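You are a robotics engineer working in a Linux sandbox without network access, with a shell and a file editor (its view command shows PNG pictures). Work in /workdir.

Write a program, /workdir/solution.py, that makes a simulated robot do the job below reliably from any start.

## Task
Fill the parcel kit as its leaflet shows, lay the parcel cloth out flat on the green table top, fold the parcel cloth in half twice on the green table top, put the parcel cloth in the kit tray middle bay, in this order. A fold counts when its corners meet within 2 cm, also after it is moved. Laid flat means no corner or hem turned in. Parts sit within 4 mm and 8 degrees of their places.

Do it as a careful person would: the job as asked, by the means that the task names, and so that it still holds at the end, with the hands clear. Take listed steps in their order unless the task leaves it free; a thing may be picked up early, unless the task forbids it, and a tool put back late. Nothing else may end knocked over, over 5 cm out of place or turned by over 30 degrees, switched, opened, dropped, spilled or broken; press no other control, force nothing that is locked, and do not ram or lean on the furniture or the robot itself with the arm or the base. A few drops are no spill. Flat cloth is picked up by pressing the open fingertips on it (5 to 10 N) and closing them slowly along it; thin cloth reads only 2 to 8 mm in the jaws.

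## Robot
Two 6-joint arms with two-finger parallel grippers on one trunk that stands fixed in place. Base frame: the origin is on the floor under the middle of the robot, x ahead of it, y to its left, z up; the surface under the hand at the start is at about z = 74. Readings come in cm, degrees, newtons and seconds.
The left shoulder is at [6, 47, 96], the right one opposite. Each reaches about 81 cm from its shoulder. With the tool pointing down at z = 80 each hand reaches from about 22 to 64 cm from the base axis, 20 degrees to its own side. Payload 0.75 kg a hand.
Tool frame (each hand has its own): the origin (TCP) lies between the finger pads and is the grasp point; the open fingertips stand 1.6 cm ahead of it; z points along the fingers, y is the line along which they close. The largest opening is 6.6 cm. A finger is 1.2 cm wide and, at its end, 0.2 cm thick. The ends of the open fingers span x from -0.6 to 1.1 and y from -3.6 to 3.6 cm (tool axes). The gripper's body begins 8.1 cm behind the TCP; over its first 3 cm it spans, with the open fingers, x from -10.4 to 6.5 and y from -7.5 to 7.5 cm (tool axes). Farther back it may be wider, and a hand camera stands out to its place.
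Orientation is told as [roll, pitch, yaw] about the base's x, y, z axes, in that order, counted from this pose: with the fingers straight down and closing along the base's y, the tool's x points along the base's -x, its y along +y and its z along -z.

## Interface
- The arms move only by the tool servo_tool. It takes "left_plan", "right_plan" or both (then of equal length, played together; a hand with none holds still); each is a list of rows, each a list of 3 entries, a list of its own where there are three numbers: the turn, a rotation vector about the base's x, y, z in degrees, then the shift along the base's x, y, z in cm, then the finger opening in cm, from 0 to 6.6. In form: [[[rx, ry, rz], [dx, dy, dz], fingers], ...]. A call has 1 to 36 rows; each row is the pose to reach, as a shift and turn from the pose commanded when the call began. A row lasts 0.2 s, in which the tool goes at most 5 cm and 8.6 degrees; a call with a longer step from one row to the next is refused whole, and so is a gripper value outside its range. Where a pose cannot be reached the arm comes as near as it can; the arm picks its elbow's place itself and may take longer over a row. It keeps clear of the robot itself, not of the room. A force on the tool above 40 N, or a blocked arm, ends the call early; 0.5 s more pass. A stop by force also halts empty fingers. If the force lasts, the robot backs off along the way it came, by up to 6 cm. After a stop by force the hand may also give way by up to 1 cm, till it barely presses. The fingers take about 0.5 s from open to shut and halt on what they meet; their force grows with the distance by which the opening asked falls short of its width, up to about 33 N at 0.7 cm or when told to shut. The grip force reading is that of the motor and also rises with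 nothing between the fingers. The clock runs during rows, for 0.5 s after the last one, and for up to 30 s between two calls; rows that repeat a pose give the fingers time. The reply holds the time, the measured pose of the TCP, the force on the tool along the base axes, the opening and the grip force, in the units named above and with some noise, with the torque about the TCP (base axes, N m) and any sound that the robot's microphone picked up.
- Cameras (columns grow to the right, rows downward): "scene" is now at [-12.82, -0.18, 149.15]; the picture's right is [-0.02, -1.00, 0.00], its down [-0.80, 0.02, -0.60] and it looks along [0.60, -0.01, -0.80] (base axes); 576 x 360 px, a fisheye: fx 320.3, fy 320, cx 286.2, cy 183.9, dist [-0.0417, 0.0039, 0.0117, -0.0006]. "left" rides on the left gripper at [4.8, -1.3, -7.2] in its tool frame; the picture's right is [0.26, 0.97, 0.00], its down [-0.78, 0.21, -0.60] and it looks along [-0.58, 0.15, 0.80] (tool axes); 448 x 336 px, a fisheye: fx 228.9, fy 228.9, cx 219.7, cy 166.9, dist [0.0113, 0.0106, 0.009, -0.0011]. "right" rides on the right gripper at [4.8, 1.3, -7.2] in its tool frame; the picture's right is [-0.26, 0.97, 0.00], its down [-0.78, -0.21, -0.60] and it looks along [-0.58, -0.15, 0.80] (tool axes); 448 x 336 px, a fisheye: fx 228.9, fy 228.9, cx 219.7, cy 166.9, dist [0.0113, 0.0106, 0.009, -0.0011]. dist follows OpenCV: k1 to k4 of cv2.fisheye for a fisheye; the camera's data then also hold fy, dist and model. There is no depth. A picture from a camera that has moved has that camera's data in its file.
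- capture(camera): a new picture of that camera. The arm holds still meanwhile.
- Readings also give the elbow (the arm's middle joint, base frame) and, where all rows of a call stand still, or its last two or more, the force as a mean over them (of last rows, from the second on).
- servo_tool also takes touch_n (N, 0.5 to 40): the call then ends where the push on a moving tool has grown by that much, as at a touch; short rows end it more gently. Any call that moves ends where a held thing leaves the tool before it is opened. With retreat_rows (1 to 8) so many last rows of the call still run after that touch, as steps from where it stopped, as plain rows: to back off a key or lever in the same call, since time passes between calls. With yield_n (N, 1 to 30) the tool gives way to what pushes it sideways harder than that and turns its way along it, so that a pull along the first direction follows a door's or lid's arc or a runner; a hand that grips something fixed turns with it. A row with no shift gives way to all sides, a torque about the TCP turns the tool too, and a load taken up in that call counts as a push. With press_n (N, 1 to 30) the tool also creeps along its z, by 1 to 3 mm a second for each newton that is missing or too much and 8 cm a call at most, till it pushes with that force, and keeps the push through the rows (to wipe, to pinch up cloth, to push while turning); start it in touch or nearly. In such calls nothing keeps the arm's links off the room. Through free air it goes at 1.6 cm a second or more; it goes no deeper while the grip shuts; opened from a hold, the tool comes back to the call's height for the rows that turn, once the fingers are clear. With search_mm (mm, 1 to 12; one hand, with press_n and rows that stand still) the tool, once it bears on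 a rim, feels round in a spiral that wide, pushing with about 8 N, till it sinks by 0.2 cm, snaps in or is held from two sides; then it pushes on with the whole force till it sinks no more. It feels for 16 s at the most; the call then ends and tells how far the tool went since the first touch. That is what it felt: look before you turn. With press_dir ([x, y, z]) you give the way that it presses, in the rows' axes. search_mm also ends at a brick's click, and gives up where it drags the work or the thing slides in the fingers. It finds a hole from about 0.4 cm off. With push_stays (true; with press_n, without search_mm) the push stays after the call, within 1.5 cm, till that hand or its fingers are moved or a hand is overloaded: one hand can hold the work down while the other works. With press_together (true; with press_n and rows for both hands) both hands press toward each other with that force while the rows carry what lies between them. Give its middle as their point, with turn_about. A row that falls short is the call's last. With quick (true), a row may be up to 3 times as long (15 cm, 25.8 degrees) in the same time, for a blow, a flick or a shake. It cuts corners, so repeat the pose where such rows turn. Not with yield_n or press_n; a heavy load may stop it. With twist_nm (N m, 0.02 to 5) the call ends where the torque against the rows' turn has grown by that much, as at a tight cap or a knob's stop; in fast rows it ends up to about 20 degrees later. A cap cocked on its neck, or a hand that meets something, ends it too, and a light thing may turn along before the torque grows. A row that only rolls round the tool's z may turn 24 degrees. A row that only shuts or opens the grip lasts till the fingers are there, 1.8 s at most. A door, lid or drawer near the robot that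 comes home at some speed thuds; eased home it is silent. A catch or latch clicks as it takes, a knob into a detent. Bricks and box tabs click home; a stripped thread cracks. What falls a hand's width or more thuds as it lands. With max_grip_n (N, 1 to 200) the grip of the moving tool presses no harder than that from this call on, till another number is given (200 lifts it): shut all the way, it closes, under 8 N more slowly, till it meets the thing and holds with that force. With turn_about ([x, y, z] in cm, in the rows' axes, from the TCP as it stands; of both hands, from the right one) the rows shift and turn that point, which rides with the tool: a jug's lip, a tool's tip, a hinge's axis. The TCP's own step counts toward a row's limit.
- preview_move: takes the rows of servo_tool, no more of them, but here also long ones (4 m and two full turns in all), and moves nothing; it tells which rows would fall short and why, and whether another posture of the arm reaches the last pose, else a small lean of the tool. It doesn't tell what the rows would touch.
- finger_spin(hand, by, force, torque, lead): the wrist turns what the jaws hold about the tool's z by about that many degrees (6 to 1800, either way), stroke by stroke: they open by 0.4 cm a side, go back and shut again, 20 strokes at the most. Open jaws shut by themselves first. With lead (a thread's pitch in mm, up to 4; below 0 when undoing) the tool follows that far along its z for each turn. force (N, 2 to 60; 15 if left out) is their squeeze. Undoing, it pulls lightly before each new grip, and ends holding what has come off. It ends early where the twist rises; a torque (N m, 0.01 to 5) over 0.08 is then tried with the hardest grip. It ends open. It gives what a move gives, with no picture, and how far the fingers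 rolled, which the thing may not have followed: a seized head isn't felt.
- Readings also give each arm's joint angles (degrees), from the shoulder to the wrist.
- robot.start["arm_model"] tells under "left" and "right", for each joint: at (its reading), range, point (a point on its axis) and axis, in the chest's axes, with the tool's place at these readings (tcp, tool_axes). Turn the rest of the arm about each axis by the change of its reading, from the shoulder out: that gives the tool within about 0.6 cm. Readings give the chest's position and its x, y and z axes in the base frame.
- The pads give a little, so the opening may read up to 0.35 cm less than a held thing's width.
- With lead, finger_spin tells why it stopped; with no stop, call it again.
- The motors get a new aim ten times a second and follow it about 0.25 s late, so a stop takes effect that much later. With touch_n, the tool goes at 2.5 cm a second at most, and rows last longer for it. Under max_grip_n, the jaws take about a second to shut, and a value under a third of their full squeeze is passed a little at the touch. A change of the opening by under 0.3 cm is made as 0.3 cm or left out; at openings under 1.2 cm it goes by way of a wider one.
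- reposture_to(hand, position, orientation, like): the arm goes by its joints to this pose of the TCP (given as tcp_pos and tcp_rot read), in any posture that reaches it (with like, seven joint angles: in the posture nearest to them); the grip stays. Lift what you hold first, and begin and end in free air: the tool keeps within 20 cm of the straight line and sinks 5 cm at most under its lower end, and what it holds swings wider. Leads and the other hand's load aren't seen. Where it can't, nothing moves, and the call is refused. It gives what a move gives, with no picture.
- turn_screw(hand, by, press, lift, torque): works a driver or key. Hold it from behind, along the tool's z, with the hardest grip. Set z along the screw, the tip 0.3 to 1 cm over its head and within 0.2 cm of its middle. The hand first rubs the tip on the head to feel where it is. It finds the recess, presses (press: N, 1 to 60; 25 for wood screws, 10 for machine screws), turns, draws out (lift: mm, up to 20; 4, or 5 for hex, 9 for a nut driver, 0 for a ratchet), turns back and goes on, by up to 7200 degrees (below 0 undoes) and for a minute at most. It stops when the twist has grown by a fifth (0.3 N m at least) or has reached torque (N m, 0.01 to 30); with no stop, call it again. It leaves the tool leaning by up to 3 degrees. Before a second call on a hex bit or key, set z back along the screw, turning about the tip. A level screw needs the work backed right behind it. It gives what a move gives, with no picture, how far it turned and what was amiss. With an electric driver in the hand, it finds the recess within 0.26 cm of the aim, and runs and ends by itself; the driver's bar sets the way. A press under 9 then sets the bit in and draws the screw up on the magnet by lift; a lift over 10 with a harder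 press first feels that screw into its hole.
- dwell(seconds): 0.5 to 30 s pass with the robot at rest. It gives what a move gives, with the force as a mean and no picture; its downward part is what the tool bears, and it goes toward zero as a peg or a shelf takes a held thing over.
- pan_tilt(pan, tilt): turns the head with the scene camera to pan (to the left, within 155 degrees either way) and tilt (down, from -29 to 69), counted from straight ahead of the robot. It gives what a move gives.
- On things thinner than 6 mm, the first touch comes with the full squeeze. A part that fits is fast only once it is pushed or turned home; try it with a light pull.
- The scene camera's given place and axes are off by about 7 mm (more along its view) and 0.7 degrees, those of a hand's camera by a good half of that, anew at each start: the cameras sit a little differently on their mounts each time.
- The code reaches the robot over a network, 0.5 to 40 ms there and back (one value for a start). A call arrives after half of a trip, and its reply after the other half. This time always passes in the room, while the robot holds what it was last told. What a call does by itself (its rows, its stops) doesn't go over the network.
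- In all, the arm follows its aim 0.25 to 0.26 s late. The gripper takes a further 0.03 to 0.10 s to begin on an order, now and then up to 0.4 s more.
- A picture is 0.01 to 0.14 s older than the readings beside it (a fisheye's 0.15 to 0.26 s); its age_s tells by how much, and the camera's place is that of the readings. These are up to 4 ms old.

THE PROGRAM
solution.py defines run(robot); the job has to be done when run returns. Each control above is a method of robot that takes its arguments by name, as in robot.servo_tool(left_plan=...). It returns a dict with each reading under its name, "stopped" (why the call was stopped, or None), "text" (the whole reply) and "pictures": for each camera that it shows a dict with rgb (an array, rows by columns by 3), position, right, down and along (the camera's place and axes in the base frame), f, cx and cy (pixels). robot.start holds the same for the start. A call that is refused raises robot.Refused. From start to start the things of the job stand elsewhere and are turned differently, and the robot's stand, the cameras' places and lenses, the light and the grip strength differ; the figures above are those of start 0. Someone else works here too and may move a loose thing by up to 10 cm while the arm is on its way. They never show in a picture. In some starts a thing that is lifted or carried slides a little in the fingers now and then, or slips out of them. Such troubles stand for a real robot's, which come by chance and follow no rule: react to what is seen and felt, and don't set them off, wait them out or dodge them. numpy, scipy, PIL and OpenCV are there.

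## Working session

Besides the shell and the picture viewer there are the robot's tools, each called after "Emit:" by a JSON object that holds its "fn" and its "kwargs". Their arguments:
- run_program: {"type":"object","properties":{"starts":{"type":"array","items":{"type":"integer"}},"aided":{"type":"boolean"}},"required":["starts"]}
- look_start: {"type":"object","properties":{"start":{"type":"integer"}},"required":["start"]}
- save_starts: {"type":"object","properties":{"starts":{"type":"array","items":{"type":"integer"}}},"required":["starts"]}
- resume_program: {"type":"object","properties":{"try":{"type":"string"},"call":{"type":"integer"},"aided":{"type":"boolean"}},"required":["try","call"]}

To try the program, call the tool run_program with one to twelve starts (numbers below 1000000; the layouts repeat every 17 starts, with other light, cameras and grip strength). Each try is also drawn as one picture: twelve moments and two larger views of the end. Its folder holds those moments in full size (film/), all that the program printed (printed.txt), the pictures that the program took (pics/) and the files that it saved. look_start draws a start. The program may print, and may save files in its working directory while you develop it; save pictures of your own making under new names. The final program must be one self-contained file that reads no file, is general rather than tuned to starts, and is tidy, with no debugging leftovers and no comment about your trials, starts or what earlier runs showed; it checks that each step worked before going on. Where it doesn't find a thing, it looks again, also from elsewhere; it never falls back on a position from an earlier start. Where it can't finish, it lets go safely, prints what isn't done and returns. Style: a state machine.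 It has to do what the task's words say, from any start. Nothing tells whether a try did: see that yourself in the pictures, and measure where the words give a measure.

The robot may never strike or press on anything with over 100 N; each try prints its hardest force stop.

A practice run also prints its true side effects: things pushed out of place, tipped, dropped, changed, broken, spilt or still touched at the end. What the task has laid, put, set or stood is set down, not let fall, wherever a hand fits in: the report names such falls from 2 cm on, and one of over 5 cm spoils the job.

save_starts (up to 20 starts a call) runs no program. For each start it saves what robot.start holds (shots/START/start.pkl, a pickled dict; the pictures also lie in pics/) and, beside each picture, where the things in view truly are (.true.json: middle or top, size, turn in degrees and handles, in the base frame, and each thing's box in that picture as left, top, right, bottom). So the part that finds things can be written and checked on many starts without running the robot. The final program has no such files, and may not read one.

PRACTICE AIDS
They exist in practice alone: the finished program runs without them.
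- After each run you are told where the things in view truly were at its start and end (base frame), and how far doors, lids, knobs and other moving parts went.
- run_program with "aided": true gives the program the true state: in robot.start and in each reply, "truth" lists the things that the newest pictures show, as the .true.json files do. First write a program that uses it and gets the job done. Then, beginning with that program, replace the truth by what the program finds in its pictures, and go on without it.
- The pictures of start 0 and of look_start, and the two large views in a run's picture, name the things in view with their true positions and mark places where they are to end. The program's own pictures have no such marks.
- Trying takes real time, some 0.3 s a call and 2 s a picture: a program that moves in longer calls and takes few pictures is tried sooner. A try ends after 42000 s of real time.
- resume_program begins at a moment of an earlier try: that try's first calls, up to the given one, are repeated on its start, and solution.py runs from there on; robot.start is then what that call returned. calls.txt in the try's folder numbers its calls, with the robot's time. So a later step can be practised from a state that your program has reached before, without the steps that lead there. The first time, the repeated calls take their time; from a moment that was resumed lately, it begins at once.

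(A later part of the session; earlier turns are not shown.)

```bash
cd /workdir; cat src/h_cloth.py
```

```text
# ---------------------------------------------------------------- laying out, folding and stowing the cloth

class Cloth:
    """Spreads the cloth by its corners, folds it twice, and lays it in the tray.

    It is folded from far to near, then from right to left, so its four corners end at the near left.
    """

    SIZES = ((SHORT, LONG), (LONG, SHORT / 2), (LONG / 2, SHORT / 2))
    DUTIES = ("the cloth is not laid flat", "its first fold is not made", "its second fold is not made",
              "it is not in the middle bay")

    def __init__(self, rig, finder):
        self.rig, self.finder = rig, finder
        self.hands = Hands(rig, finder.cloth)
        self.outline = self.expected = self.tail = self.pinched = self.bared = self.closed = None
        self.spans = []
        self.rounds = self.folds = self.slides = self.stage = 0
        self.smoothed = False

    @property
    def board(self):
        """Where the leaflet begins, behind the place for the cloth."""
        return apply(self.finder.leaflet.T, [[0, -LEAFLET.WIDTH / 2, 0], [0, 8, 0]])[:, 0].min()

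    @property
    def wall(self):
        """Where the tray begins, to the right of the place for the cloth."""
        return apply(self.finder.tray.T, TRAY.pieces()[0])[:, 1].max()

    # ------------------------------------------------------------ looking

    def picture(self, arm=None):
        view = self.rig.picture(arm)
        for thing in (self.finder.leaflet, self.finder.tray):
            for piece in thing.shape.pieces():
                view.hide(apply(thing.T, piece), 2)
        dbg.view(self, view)  # DBG
        return view

    def seen(self, *views):
        return Outline(views, self.finder.front, right=min(-48, self.finder.tray.T[1, 3] - 14))

    def expect(self, middle, one, other):
        """Notes a rectangle as the place where the cloth should now be."""
        shares = mesh(*[np.linspace(-0.54, 0.54, 7)] * 2)
        points = (middle + shares[np.abs(shares).max(1) > 0.5] @ (one, other))[:, :2]
        self.expected = np.maximum(points, (self.finder.front + 0.8, -np.inf))

    def look(self):
        """Looks at the cloth from both sides, and again wherever its border was hidden."""
        rig, finder = self.rig, self.finder
        points, self.expected = self.expected, None
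        for arm in rig.arms:
            arm.grip = OPEN
        if points is None:
            rig.park(*rig.arms)
            finder.overview()
            points = self.seen(self.picture()).rim[::10]
        middle, views = points.mean(0), []
        wanted = {arm: points[np.sign(arm.shoulder[1]) * (points - middle)[:, 1] > -3] for arm in rig.arms}
        for distance in (36, 30, 38):
            goals = {arm: rig.viewpoint(arm, on_table((own.min(0) + own.max(0)) / 2), distance,
                                        pitches=(-15, -30, -45, 0), points=on_table(own)) for arm, own in wanted.items()}
            goals = {arm: T for arm, T in goals.items() if T is not None}
            crowded = len(goals) == 2 and apart(*(arm.balls(T, OPEN) for arm, T in goals.items())) < 4
            for group in [{arm: T} for arm, T in goals.items()] if crowded else [goals]:
                rig.go_all(({rig.other(arm): rig.other(arm).park for arm in group} if crowded else {}) | group)
                views += [self.picture(arm) for arm in group]
            scene = self.picture()
            self.outline = self.seen(scene, *views)
            hidden = self.outline.rim[~self.outline.sure]
            if len(hidden) < 12:
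                break
            hidden = hidden[norm(hidden - hidden[len(hidden) // 2]) < 15]
            wanted = {min(rig.arms, key=lambda arm: norm(arm.shoulder[:2] - hidden.mean(0))): hidden}
        finder.cloth.shape, finder.cloth.T = Heap(self.outline.chart, self.outline.mask), np.eye(4)
        dbg.outline(self, [scene] + views)  # DBG

    def approach(self, grabs, poses):
        """Brings the hands over their pinches, makes sure that the cloth still lies as it did, and gives their views."""
        self.hands.hover({arm: shifted(T, -grabs[arm].draw) for arm, T in poses.items()},
                         {arm: grab.opening for arm, grab in grabs.items()})
        views = {arm: self.picture(arm) for arm in grabs}
        inner = on_table(self.outline.chart.xy[cv2.erode(np.uint8(self.outline.mask), np.ones((7, 7))) > 0], 0.15)
        gone = Outline.STEP ** 2 * max((view.sees(inner) & (sample(view.covered(), view.pixel(inner)) < 0.2)).sum()
                                       for view in views.values())
        log('gone', gone)  # DBG
        if gone > 15:
            raise Retry("the cloth has been moved")
        return views

    def offset(self, view, ear, reach):
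        """How far from an ear's supposed tip the view shows its outermost edges to meet; nothing, if not within reach."""
        try:
            now = Outline([view], self.finder.front, ear.tip)
        except Retry:
            return np.zeros(3)
        axes = np.array([ear.along, ear.across])
        rim, tip = (on_table(now.rim[now.sure]) - ear.tip) @ axes.T, np.zeros(2)
        for radius in (reach + 3, 4.5):
            near = rim[norm(rim - tip) < radius]
            if len(near) < 20:
                return np.zeros(3)
            tip = np.percentile(near, 10, axis=0)
        log('offset', ear.tip[:2], tip, len(near), norm(near - tip).min())  # DBG
        return tip @ axes * (norm(tip) < reach and norm(near - tip).min() < 1.8)

    def inspect(self):
        """Tells the step that the cloth is ready for."""
        self.look()
        size, flat = self.SIZES[self.folds], self.folds == 0
        if flat and not self.smoothed and not self.outline.fault(size, 2.2, 3.5, False):
            return "smooth"
        fault = self.outline.fault(size, *((1.2, 2.2), (2.4, 3.5), (2.8, 3.5))[self.folds], flat)
        if fault and self.folds and dbg.V.get('go on'): log('FAULT', fault); fault = None  # DBG
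        if fault:
            print(f"the cloth is not {'flat' if flat else 'folded well'} yet: {fault}")
            self.folds = self.slides = 0
        self.stage = 0 if fault else self.folds + 1
        if fault:
            return "spread" if self.rounds else "draw out"
        return ("fold", "fold over", "stow")[self.folds]

    # ------------------------------------------------------------ spreading

    def draw_out(self):
        """Drags the heap's near lobes apart and towards the robot, which bares the corners that lie in them."""
        hands, points = self.hands, self.outline.chart.xy[self.outline.mask]
        self.rounds += 1
        for near, aside in itertools.product((max(29, self.finder.front + 9), 34), (0, -4)):
            ends = on_table((near, max(5 + aside, self.wall + 24))) + np.outer((1, -1), dbg.V.get('span', 33) / 2 * Y)
            grabs = {}
            for arm, outward, end in zip(self.rig.arms, (150, -127), ends):
                reach = points @ turn(2, outward)[:2, 0]
                start = on_table(points[reach > reach.max() - 3].mean(0))
                way = start + np.array([(0, 0, 0), (0.15, 0.35, 0), (0.35, 0.7, 0), (0.65, 0.92, 0), (1, 1, 0)]) * (end - start)
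                grabs[arm] = skid(way, heading(way - arm.shoulder) + 90, 1.8, 30)
            cost, plan = hands.plan(grabs)
            log('draw way', [g.point[:2] for g in grabs.values()], ends[:, :2].tolist(), cost)  # DBG
            if plan:
                self.approach(grabs, plan[0])
                hands.drag(plan, 7)
                self.bared = ends
                self.expect(ends.mean(0) + 11 * X, 28 * X, 38 * Y)
                return "inspect"
        return "spread"

    def pairs(self):
        """Pairs of corners, the most promising first: those that look most like the ends of a long hem."""
        found, last = [], np.array(self.spans[-2:])
        short = 0.25 if self.spans and last[-1] < 32.5 else 1.0 if len(last) == 2 and (abs(last - 36) < 4).all() else 0.6
        for a, b in itertools.combinations(self.outline.corners()[:7], 2):
            share, angle = self.outline.between(a.point, b.point), abs(wrap(a.inward - b.inward))
            adjacent, long = expit(28 * (0.39 - share)), expit(60 * share - 0.06 * angle - 10)
            value = 0.1 + adjacent * (long + short * (1 - long))
            for corner in (a, b):
                value *= np.interp(corner.score, (0, 0.1, 0.2, 0.4, 0.55), (0.3, 0.45, 0.7, 1.1, 1.25))
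                if self.tail is not None and (corner.point - self.outline.middle) @ self.tail > 4:
                    value *= 1.25
                if self.bared is not None and norm(self.bared - corner.point).min() < 6:
                    value *= 2
            if self.tail is not None and last[-1] >= 40:
                value *= 1 if sum(norm(self.pinched - corner.point).min() < 8 for corner in (a, b)) == 1 else 0.1
            if 17 < norm(b.point - a.point) < LONG + 2.5:
                found.append((value, a, b))
        return sorted(found, key=lambda entry: -entry[0])

    @staticmethod
    def corner_grab(corner):
        return Grab(corner.point + 2.3 * turn(2, corner.inward)[:, 0], corner.inward + 90, 4.4,
                    slack=30 if corner.score > 0.2 else 45)

    def lift_plan(self, corners):
        """The grabs that bring two corners up side by side, and to which side the cloth will trail from them."""
        left, right = self.rig.arms
        grabs = {arm: self.corner_grab(corner) for arm, corner in corners.items()}
        line, middle = grabs[left].point - grabs[right].point, (grabs[left].point + grabs[right].point) / 2
        body = sum(c.score * turn(2, c.inward)[:, 0] for c in corners.values()) + 0.02 * (self.outline.middle - middle)
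        sense, swivel = np.sign(np.cross(body, line)[2]), wrap(90 - heading(line))
        shares = np.array([0, 0.33, 0.66, 1])
        centres = middle + shares[:, None] * (on_table((36, 6)) - middle) + (7 + 25 * shares[:, None]) * Z
        for arm, side in ((left, 1), (right, -1)):
            spin = np.clip(wrap(90 - 90 * sense - 45 * side * sense - corners[arm].inward - swivel), -50, 50)
            grabs[arm].stops = [*(centres + side * 0.46 * turn(2, shares * swivel) @ line),
                                on_table((35 - 12 * sense, 9 + 18 * side), 1)]
            grabs[arm].spins = np.r_[shares, 1] * (swivel + spin)
        return grabs, sense

    def choose(self):
        """The best pair of corners that the hands can take: grabs, plan and side; None if there is none."""
        left, right = self.rig.arms
        pairs, ease, options = self.pairs(), {}, []
        least = 0.18 if norm(self.outline.middle - on_table((36, 5))) > 13 else 0
        for value, a, b in pairs:
            for corners in ({left: a, right: b}, {left: b, right: a}):
                for key in corners.items():
                    if key not in ease:
                        ease[key] = self.hands.ease(key[0], self.corner_grab(key[1]))
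                if unit(corners[left].point - corners[right].point)[1] > -0.45 and value > least * pairs[0][0]:
                    options.append((sum(ease[key] for key in corners.items()) / 6 - np.log(value), corners))
        for cost, corners in sorted(options, key=lambda entry: entry[0])[:6]:
            if np.isfinite(cost):
                grabs, sense = self.lift_plan(corners)
                effort, plan = self.hands.plan(grabs)
                log('pair', cost, effort, sense, [(a.name, c.point[:2], c.inward, c.score) for a, c in corners.items()])  # DBG
                if plan:
                    return grabs, plan, sense
        return None

    def hang(self, tips):
        """How far the cloth hangs down between the hands."""
        view, drops = self.picture(), np.arange(45, 15, -0.5)
        points = np.linspace(*tips, 15)[:, None] - drops[:, None] * Z
        covered = (sample(view.covered(), view.pixel(points)) * view.sees(points)).mean(0) > 0.25
        log('hang', drops[covered.argmax()], covered.any())  # DBG
        return np.clip(drops[covered.argmax()] - 1 if covered.any() else SHORT - 3, 24, LONG - 3)

    def spread(self):
        """Lifts two corners, stretches the cloth between them and lays it down trailing."""
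        hands = self.hands
        self.rounds += 1
        choice = self.choose()
        if not choice or self.rounds % 8 == 0:
            return "fetch"
        grabs, plan, sense = choice
        self.approach(grabs, plan[0])
        hands.take(grabs, plan[0], dict.fromkeys(grabs, 0.12))
        self.finder.cloth.T, self.bared, self.smoothed = None, None, False
        hands.carry(plan[1:-1], 2.5)
        self.lay_out(hands.stretch(plan[-2]), sense)
        return "inspect"

    def lay_out(self, span, sense):
        """Lays down the cloth that hangs between the hands, trailing from them along x with this sense."""
        rig, hands, front = self.rig, self.hands, self.finder.front
        sides = dict(zip(rig.arms, (Y, -Y)))
        length = SHORT - 3 if span < 40 else 23.0
        if span <= 32.5:
            hands.carry(hands.onward({arm: [on_table((35, 4), 44) + span / 2 * side] for arm, side in sides.items()}), 2.5)
            length = self.hang([apply(arm.tcp, PAD) for arm in rig.arms])
        depth = min(length + 3, SHORT)
        least = front + (1.3 if front < 20 else 2.5)
        near = np.clip(self.board - SHORT - 4.4, least, max(23, least)) + (SHORT - depth) / 2
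        drag = np.clip(self.board - 0.5 - near - depth if sense > 0 else near - 17.8, 2.0, 5)
        for smoothing, back, aside in itertools.product((True, False), (0, 1.5, 3.5), (0, -2.5, 3)):
            middle = on_table((near + depth / 2, max(9.3 if span > 32.5 else 6, self.wall + 8 + span / 2) + aside))
            end = middle - sense * (depth / 2 - 3 - back) * X
            way = trailing(end, sense * X, length, drag, length + 3 - depth)
            way = way if smoothing else np.vstack([way, end + 0.8 * Z])
            draws = {arm: 1.5 * (sense * X - side) for arm, side in sides.items()}
            landings = {arm: Grab(end + span / 2 * side - draws[arm], upright_yaw(arm.tcp) + 90, 4.6, draws[arm], 30)
                        for arm, side in sides.items() if smoothing}
            plan = hands.onward({arm: [*(way + span / 2 * side), *([landings[arm]] if smoothing else [])]
                                 for arm, side in sides.items()})
            if plan:
                break
        log('lay', span, sense, near, length, smoothing, back, aside, plan and list(plan[-1].values()))  # DBG
        if landings:
            hands.lay(landings, plan)
        else:
            hands.carry(plan)
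            hands.release(rig.arms)
        self.tail, self.pinched = sense * X, end + np.outer((0.5, -0.5), span * Y)
        self.spans.append(span)
        self.expect(middle, X * depth, Y * max(span + 6, 34))

    def smooth(self):
        """Wipes out the corners that were pinched, and any other that is not sharp."""
        hands, quad = self.hands, self.outline.quad()
< truncated lines 271-305 >
...lf.approach({arm: grab}, plan[0])
                hands.take({arm: grab}, plan[0], {arm: 0.12})
                self.finder.cloth.T = self.tail = None
                hands.carry(plan[1:], 2.5)
                hands.release([arm])
                return "inspect"
        raise Retry("no hand reaches the cloth")

    def put_down(self):
        """After a mishap: lowers what the hands still hold onto the middle of the table, and frees them."""
        rig, hands = self.rig, self.hands
        arms, self.expected = hands.holding, None
        for arm in rig.arms:
            if arm not in arms:
                rig.fingers({arm: max(arm.width, 3.0)})
                rig.rise(arm)
        if len(arms) == 1:
            rig.park(rig.other(arms[0]))
        tips = np.array([apply(arm.tcp, PAD) for arm in arms])
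        if arms and (tips[:, 2].max() > TABLE + 4 or tips[:, 1].max() < self.wall):
            middle, height = tips.mean(0), tips[:, 2].max() - TABLE
            offsets = (tips - middle) * (1, 1, 0)
            offsets *= 15 / max(15, norm(offsets[0]))
            lifts = [on_table(middle, 36), on_table((38, 2), 36)] * int(middle[1] < self.wall + 5)
            for x, y in ((29, 6), (33, 9), (27, 0), (36, 3)):
                way = np.array((lifts or [on_table((42, y), min(height, 36))])
                               + [on_table((x + 7, y), min(height, 36) / 2 + 1), on_table((x, y), 1)])
                plan = hands.onward({arm: way + offset for arm, offset in zip(arms, offsets)})
                if plan:
                    hands.carry(plan)
                    break
            self.tail = None
        if arms:
            hands.release(arms)

    # ------------------------------------------------------------ folding

    def crease_grabs(self, ends, opening, way, lift):
        """The grabs that lift the cloth by the crease between its ends, and take the crease's middle along a way."""
        across, grabs = unit(ends[0] - ends[1]), {}
        swivel, half = wrap(90 - heading(across)), norm(ends[0] - ends[1]) / 2 - dbg.V.get('inset', 2.6)
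        for arm, sense in zip(self.rig.arms, (1, -1)):
            grab = grabs[arm] = Grab(ends.mean(0) + sense * half * across, heading(across) + 90, opening)
            middle = ends.mean(0) + lift * Z
            grab.stops = np.vstack([middle + sense * half * across, (middle + way[0]) / 2 + sense * half * turn(2, swivel / 2) @ across,
                                    way + sense * half * Y])
            grab.spins = swivel * np.r_[0, 0.5, np.ones(len(way))]
        return grabs

    def lift_crease(self, grabs, plan, least, onward):
        """Pinches the crease, lays the cloth down double along the plan, and lets go."""
        hands = self.hands
        self.approach(grabs, plan[0])
        dbg.status('before fold')  # DBG
        hands.take(grabs, plan[0], dict.fromkeys(grabs, least))
        dbg.quick(self, 'taken', self.rig.right if self.folds else None)  # DBG
        self.finder.cloth.T = self.tail = None
        hands.carry(plan[1:4], 2.0)
        self.rig.call("dwell", seconds=0.5)
        dbg.scene(self, 'hanging')  # DBG
        hands.carry(plan[4:6], 1.5)
        dbg.scene(self, 'grazed')  # DBG
        hands.carry(plan[6:10], 1.5)
        dbg.quick(self, 'low')  # DBG
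        for poses in plan[10:]:
            hands.carry([poses], dbg.V.get('drag step', 1.5))
            dbg.quick(self, 'dragged')  # DBG
        dbg.scene(self, 'landed')  # DBG
        hands.loosen(grabs, 3.0, 1.3 * onward + 0.1 * Z, 2.5 * (onward + Z))
        dbg.quick(self, 'released')  # DBG

    def fold(self):
        """Pinches the cloth at both ends of the crease, lifts it so that it hangs double, and lays it down trailing."""
        quad = self.outline.quad()
        middles = (quad + np.roll(quad, -1, 0)) / 2
        ends = max((middles[::2], middles[1::2]), key=lambda ends: norm(ends[0] - ends[1]))
        hang = SHORT / 2 - 1.5
        for drag, y in itertools.product(dbg.V.get('drag 1', (6, 3, 0)), max(5, self.wall + 24) + np.array([0, -1.5])):
            tips = on_table((max(28, self.finder.front + 5), y))
            grabs = self.crease_grabs(ends[np.argsort(-ends[:, 1])], 4.5, grazing(tips, X, hang, tips[0] - 20.5, drag), hang + 5.5)
            cost, plan = self.hands.plan(grabs)
            log('fold way', ends[:, :2].round(1).tolist(), tips[:2], drag, cost)  # DBG
            if plan:
                break
        else:
            print("the hands do not reach the crease")
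            return "spread"
        self.lift_crease(grabs, plan, 0.12, X)
        self.expect(tips + (SHORT / 4 + drag) * X, SHORT / 2 * X, LONG * Y)
        self.folds = 1
        return "inspect"

    def fold_again(self):
        """Lifts the strip by its middle in the same way, and lays it down with its closed edge towards the robot."""
        quad = self.outline.quad()
        ends = np.array([row.mean(0) for row in np.split(quad[np.argsort(-quad[:, 0])], 2)]) - dbg.V.get('bias', 0.0) * Y
        hang = LONG / 2 - 1.5
        for x, y in itertools.product((54, 51, 48, 45), (-3, -7, 1)):
            tips = on_table((x, y))
            if y < self.wall + 12 or self.finder.leaflet.distance(tips + mesh((0, 7), (-8, 0, 8), [2])).min() < 0.5:
                continue
            drag = x - hang - dbg.V.get('end x', 25.5)
            grabs = self.crease_grabs(ends, dbg.V.get('opening', 4.5), grazing(tips, -X, hang, 7, drag), hang + 5.5)
            cost, plan = self.hands.plan(grabs)
            log('fold again way', ends[:, :2].round(1).tolist(), tips[:2], drag, cost, plan and list(plan[0].values()), plan and list(plan[-1].values()))  # DBG
            if plan:
                break
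        else:
            return self.fold_over()
        self.lift_crease(grabs, plan, 0.12, -X)
        self.expect(tips - (LONG / 4 + drag) * X, LONG / 2 * X, SHORT / 2 * Y)
        self.folds, self.closed = 2, -X
        return "inspect"

    def fold_over(self):
        """Lifts the strip's right end with both hands, and turns it over onto the left end, which it draws near."""
        rig, hands, quad = self.rig, self.hands, self.outline.quad()
        start, end = (row[np.argsort(row[:, 0])] for row in np.split(quad[np.argsort(quad[:, 1])], 2))
        along = unit(end[1] - start[1])
        across = np.cross(along, Z)
        ears = {rig.left: Ear(start[0], along, across, 0, (-0.65, 1.5)), rig.right: Ear(start[1], along, -across, 0, (-0.6, 1.6))}
        grabs = {arm: ear.pinch(4.6, 1.2) for arm, ear in ears.items()}
        arc = np.array([(-22.5, 22), (-18.5, 19), (-9, 13), (-3, 5.5), (0, 1.5)]) @ (along, Z)
        for y in max(5, self.wall + 24.5) + np.array([0, 1.5, -1.5]):
            move = (y - grabs[rig.left].shut[1]) * along
            for grab in grabs.values():
                grab.stops, grab.spins = grab.shut + np.vstack([3 * along + 6 * Z, move + arc]), np.zeros(6)
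            cost, plan = hands.plan(grabs)
            log('fold over way', start[:, :2].round(1).tolist(), y, cost, plan and list(plan[0].values()))  # DBG
            if plan:
                break
        else:
            print("the hands do not reach the end of the folded cloth")
            self.folds = 0
            return "spread"
        views = self.approach(grabs, plan[0])
        poses = {arm: shifted(T, self.offset(views[arm], ears[arm], 2.5)) for arm, T in plan[0].items()}
        dbg.quick(self, 'before')  # DBG
        hands.take(grabs, poses, dict.fromkeys(grabs, 0.24))
        dbg.quick(self, 'taken', rig.left)  # DBG
        self.finder.cloth.T = None
        hands.carry(plan[1:-1], 2.2)
        tail = Ear(start[0] + move + 7.7 * along, -along, across, 0, (0, 0))
        corner = tail.tip + self.offset(self.picture(rig.left), tail, 4)
        dbg.quick(self, 'aim', None, corner)  # DBG
        pads = {arm: apply(arm.tcp, PAD) * (1, 1, 0) for arm in grabs}
        goal = on_table(corner - 3.95 * along + 1.9 * across, 1.5) - pads[rig.left]
        hands.carry(hands.onward({arm: [pad + goal + 1.5 * Z, pad + goal] for arm, pad in pads.items()}), 1.0)
        hands.loosen(grabs, 2.4, 1.2 * along, along + 3 * Z)
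        dbg.quick(self, 'folded', rig.left)  # DBG
        self.expect(corner - LONG / 4 * along + SHORT / 4 * across, LONG / 2 * along, SHORT / 2 * across)
        self.folds, self.closed = 2, -along
        grabs = {rig.left: Ear(corner + 0.4 * Z, -along, across, 0, (-0.35, 1.9)).pinch(OPEN, -2)}
        plan = hands.plan(grabs)[1]
        if plan:
            rig.slide(rig.right, shifted(rig.right.tcp, 4 * Z - 10 * Y))
            hands.wipe(grabs, plan[0])
        return "inspect"

    # ------------------------------------------------------------ stowing

    def packet(self):
        """The packet's corners, the middle of its closed edge, and the direction in which that edge faces."""
        quad = self.outline.quad()
        middles = (quad + np.roll(quad, -1, 0)) / 2
        k = (unit(middles - quad.mean(0)) @ self.closed).argmax()
        self.closed = unit(middles[k] - middles[k - 2])
        return quad, middles[k], self.closed

    def bay(self):
        """The middle of the tray on the table, and the direction along its bays towards the robot."""
        T = self.finder.tray.T
        return on_table(pos(T)), -np.sign(T[0, 0]) * T[:3, 0]

    def lane(self, quad, goal, swivel):
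        """The places of the packet's middle, and its turns, on a smooth way to the goal between tray and leaflet."""
        tray, leaflet, middle = self.finder.tray, self.finder.leaflet, quad.mean(0)
        rim = np.vstack(np.linspace(quad, np.roll(quad, 1, 0), 9)) - middle
        gate = (apply(tray.T, TRAY.half) + apply(leaflet.T, -LEAFLET.WIDTH / 2 * Y)) / 2
        marks = np.array([middle, *[gate, on_table((goal[0], self.wall))] * int(middle[1] > self.wall), goal])
        arcs = np.r_[0, np.cumsum(norm(np.diff(marks[:, :2], axis=0)))]
        shares = np.linspace(0, 1, 3 + 2 * int(arcs[-1] / 8))
        way = np.array([*(np.interp(shares * arcs[-1], arcs, marks[:, k]) for k in (0, 1)), swivel * shares]).T

        def misfit(inner):
            way[1:-1] = inner.reshape(-1, 3)
            swept, steps = apply(pose(on_table(way, 1), turn(2, way[:, 2])), rim), np.diff(way, axis=0) * (1, 1, 0.2)
            gaps = np.minimum(box_distance(apply(inv(tray.T), swept)[..., :2], TRAY.half[:2]), leaflet.distance(swept))
            return np.r_[0.4 * steps.ravel(), np.diff(steps, axis=0).ravel(), np.maximum(3.5 - gaps, 0).ravel()]

        misfit(least_squares(misfit, way[1:-1].flatten(), max_nfev=30).x)
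        gap = 3.5 - misfit(way[1:-1].copy())[6 * len(way) - 9:].max()  # DBG
        dbg.V['gap'] = gap  # DBG
        return on_table(way[::2]), way[::2, 2]

    def slide(self):
        """Slides the packet round the tray to behind its far wall, turning its closed edge towards the middle bay."""
        hands, arm = self.hands, self.rig.right
        (quad, edge, closed), (centre, inward) = self.packet(), self.bay()
        middle, swivel = quad.mean(0), wrap(heading(inward) - heading(closed))
        goal = centre - (16.4 + norm(edge - middle)) * inward
        way, spins = self.lane(quad, goal, swivel)
        for share in (1, 0.5, 0):
            hold = share * dbg.V.get('hold', 0) * closed + 2.2 * np.cross(Z, closed)
            grab = skid(way + turn(2, spins) @ hold, heading(closed) + 90 + spins, 6.0)
            cost, plan = hands.plan({arm: grab})
            if plan:
                break
        log('slide way', middle[:2], swivel, 'gap', dbg.V['gap'], np.c_[way[:, :2], spins].round(0).tolist(), cost)  # DBG
        if not plan:
            raise Retry("the right hand cannot slide the packet")
        self.approach({arm: grab}, plan[0])
        dbg.quick(self, 'before slide')  # DBG
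        hands.drag(plan, dbg.V.get('push', 7))
        dbg.quick(self, 'slid')  # DBG
        self.closed, self.slides = inward, self.slides + 1
        self.expect(goal, LONG / 2 * inward, SHORT / 2 * np.cross(Z, inward))
        return "inspect"

    def stow(self):
        """Pinches the packet's closed edge, and tows it over the far wall into the middle bay."""
        rig, hands, finder, arm = self.rig, self.hands, self.finder, self.rig.right
        finder.follow(finder.tray, rig.picture())
        (quad, edge, closed), (centre, inward) = self.packet(), self.bay()
        side, swivel = np.cross(Z, inward), wrap(heading(inward) - heading(closed))
        beyond, aside = (centre - edge) @ inward, (quad.mean(0) - centre) @ side
        log('packet', beyond, aside, swivel)  # DBG
        if abs(beyond - 17.4) > 2.2 + self.slides / 4 or max(abs(aside), abs(swivel) / 7) > 1 + self.slides / 2:
            return "slide"
        grab = Ear(edge, -closed, np.cross(Z, closed), 0, (-0.65, 0)).pinch(dbg.V.get('ear', 5.5), 1.2)
        way = np.array([(-13, 7.5), (-6, 7), (0, 5.5), (4, 3.8), (11.3 - grab.opening + 0.5, 1.8)]) @ (inward, Z)
        grab.stops, grab.spins = np.vstack([grab.shut + 1.5 * inward + 6 * Z, centre + way]), swivel * np.r_[0, np.ones(5)]
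        cost, plan = hands.plan({arm: grab})
        log('stow way', edge[:2], cost, plan and [plan[0][arm], plan[-1][arm]])  # DBG
        if not plan:
            raise Retry("the right hand cannot tow the packet into the tray")
        self.approach({arm: grab}, plan[0])
        dbg.quick(self, 's-before')  # DBG
        hands.take({arm: grab}, plan[0], {arm: 0.28}, 9)
        dbg.quick(self, 's-taken', arm)  # DBG
        finder.cloth.T = None
        hands.carry(plan[1:3], 1.5)
        dbg.scene(self, 's-raised')  # DBG
        hands.carry(plan[3:5], 1.5)
        dbg.scene(self, 's-half')  # DBG
        hands.carry(plan[5:], 1.5)
        dbg.quick(self, 's-landed', arm)  # DBG
        hands.loosen([arm], 3.0, 1.2 * inward + 0.3 * Z, 3.5 * Z)
        dbg.quick(self, 's-opened')  # DBG
        return "check"

    def check(self):
        """Looks whether the packet lies in the middle bay, inside its walls."""
        rig, tray = self.rig, self.finder.tray
        floor = apply(tray.T, mesh(np.linspace(-7, 7, 15), np.linspace(-5, 5, 11), [TRAY.FLOOR + 1]))
        walls = apply(tray.T, TRAY.lines[np.abs(TRAY.lines[:, 1]) < 10, :3])
        rig.right.grip = OPEN
        goal = rig.viewpoint(rig.right, pos(tray.T), 28, pitches=(-30, -15, -45, 0), points=walls)
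        if goal is not None:
            rig.go(rig.right, goal)
        view = rig.picture(rig.right)
        filled, covered = ((sample(view.share("cloth", "white", "tinted"), view.pixel(points)) > 0.5)[view.sees(points)]
                           for points in (floor, walls))
        log('check', filled.sum(), len(filled), covered.sum(), len(covered)); dbg.view(self, view, 'check'); dbg.quick(self, 'stowed')  # DBG
        if filled.sum() < 0.4 * len(filled) + 1:
            raise Retry("the packet is not in the middle bay")
        self.stage = len(self.DUTIES)
        return "finish"
```

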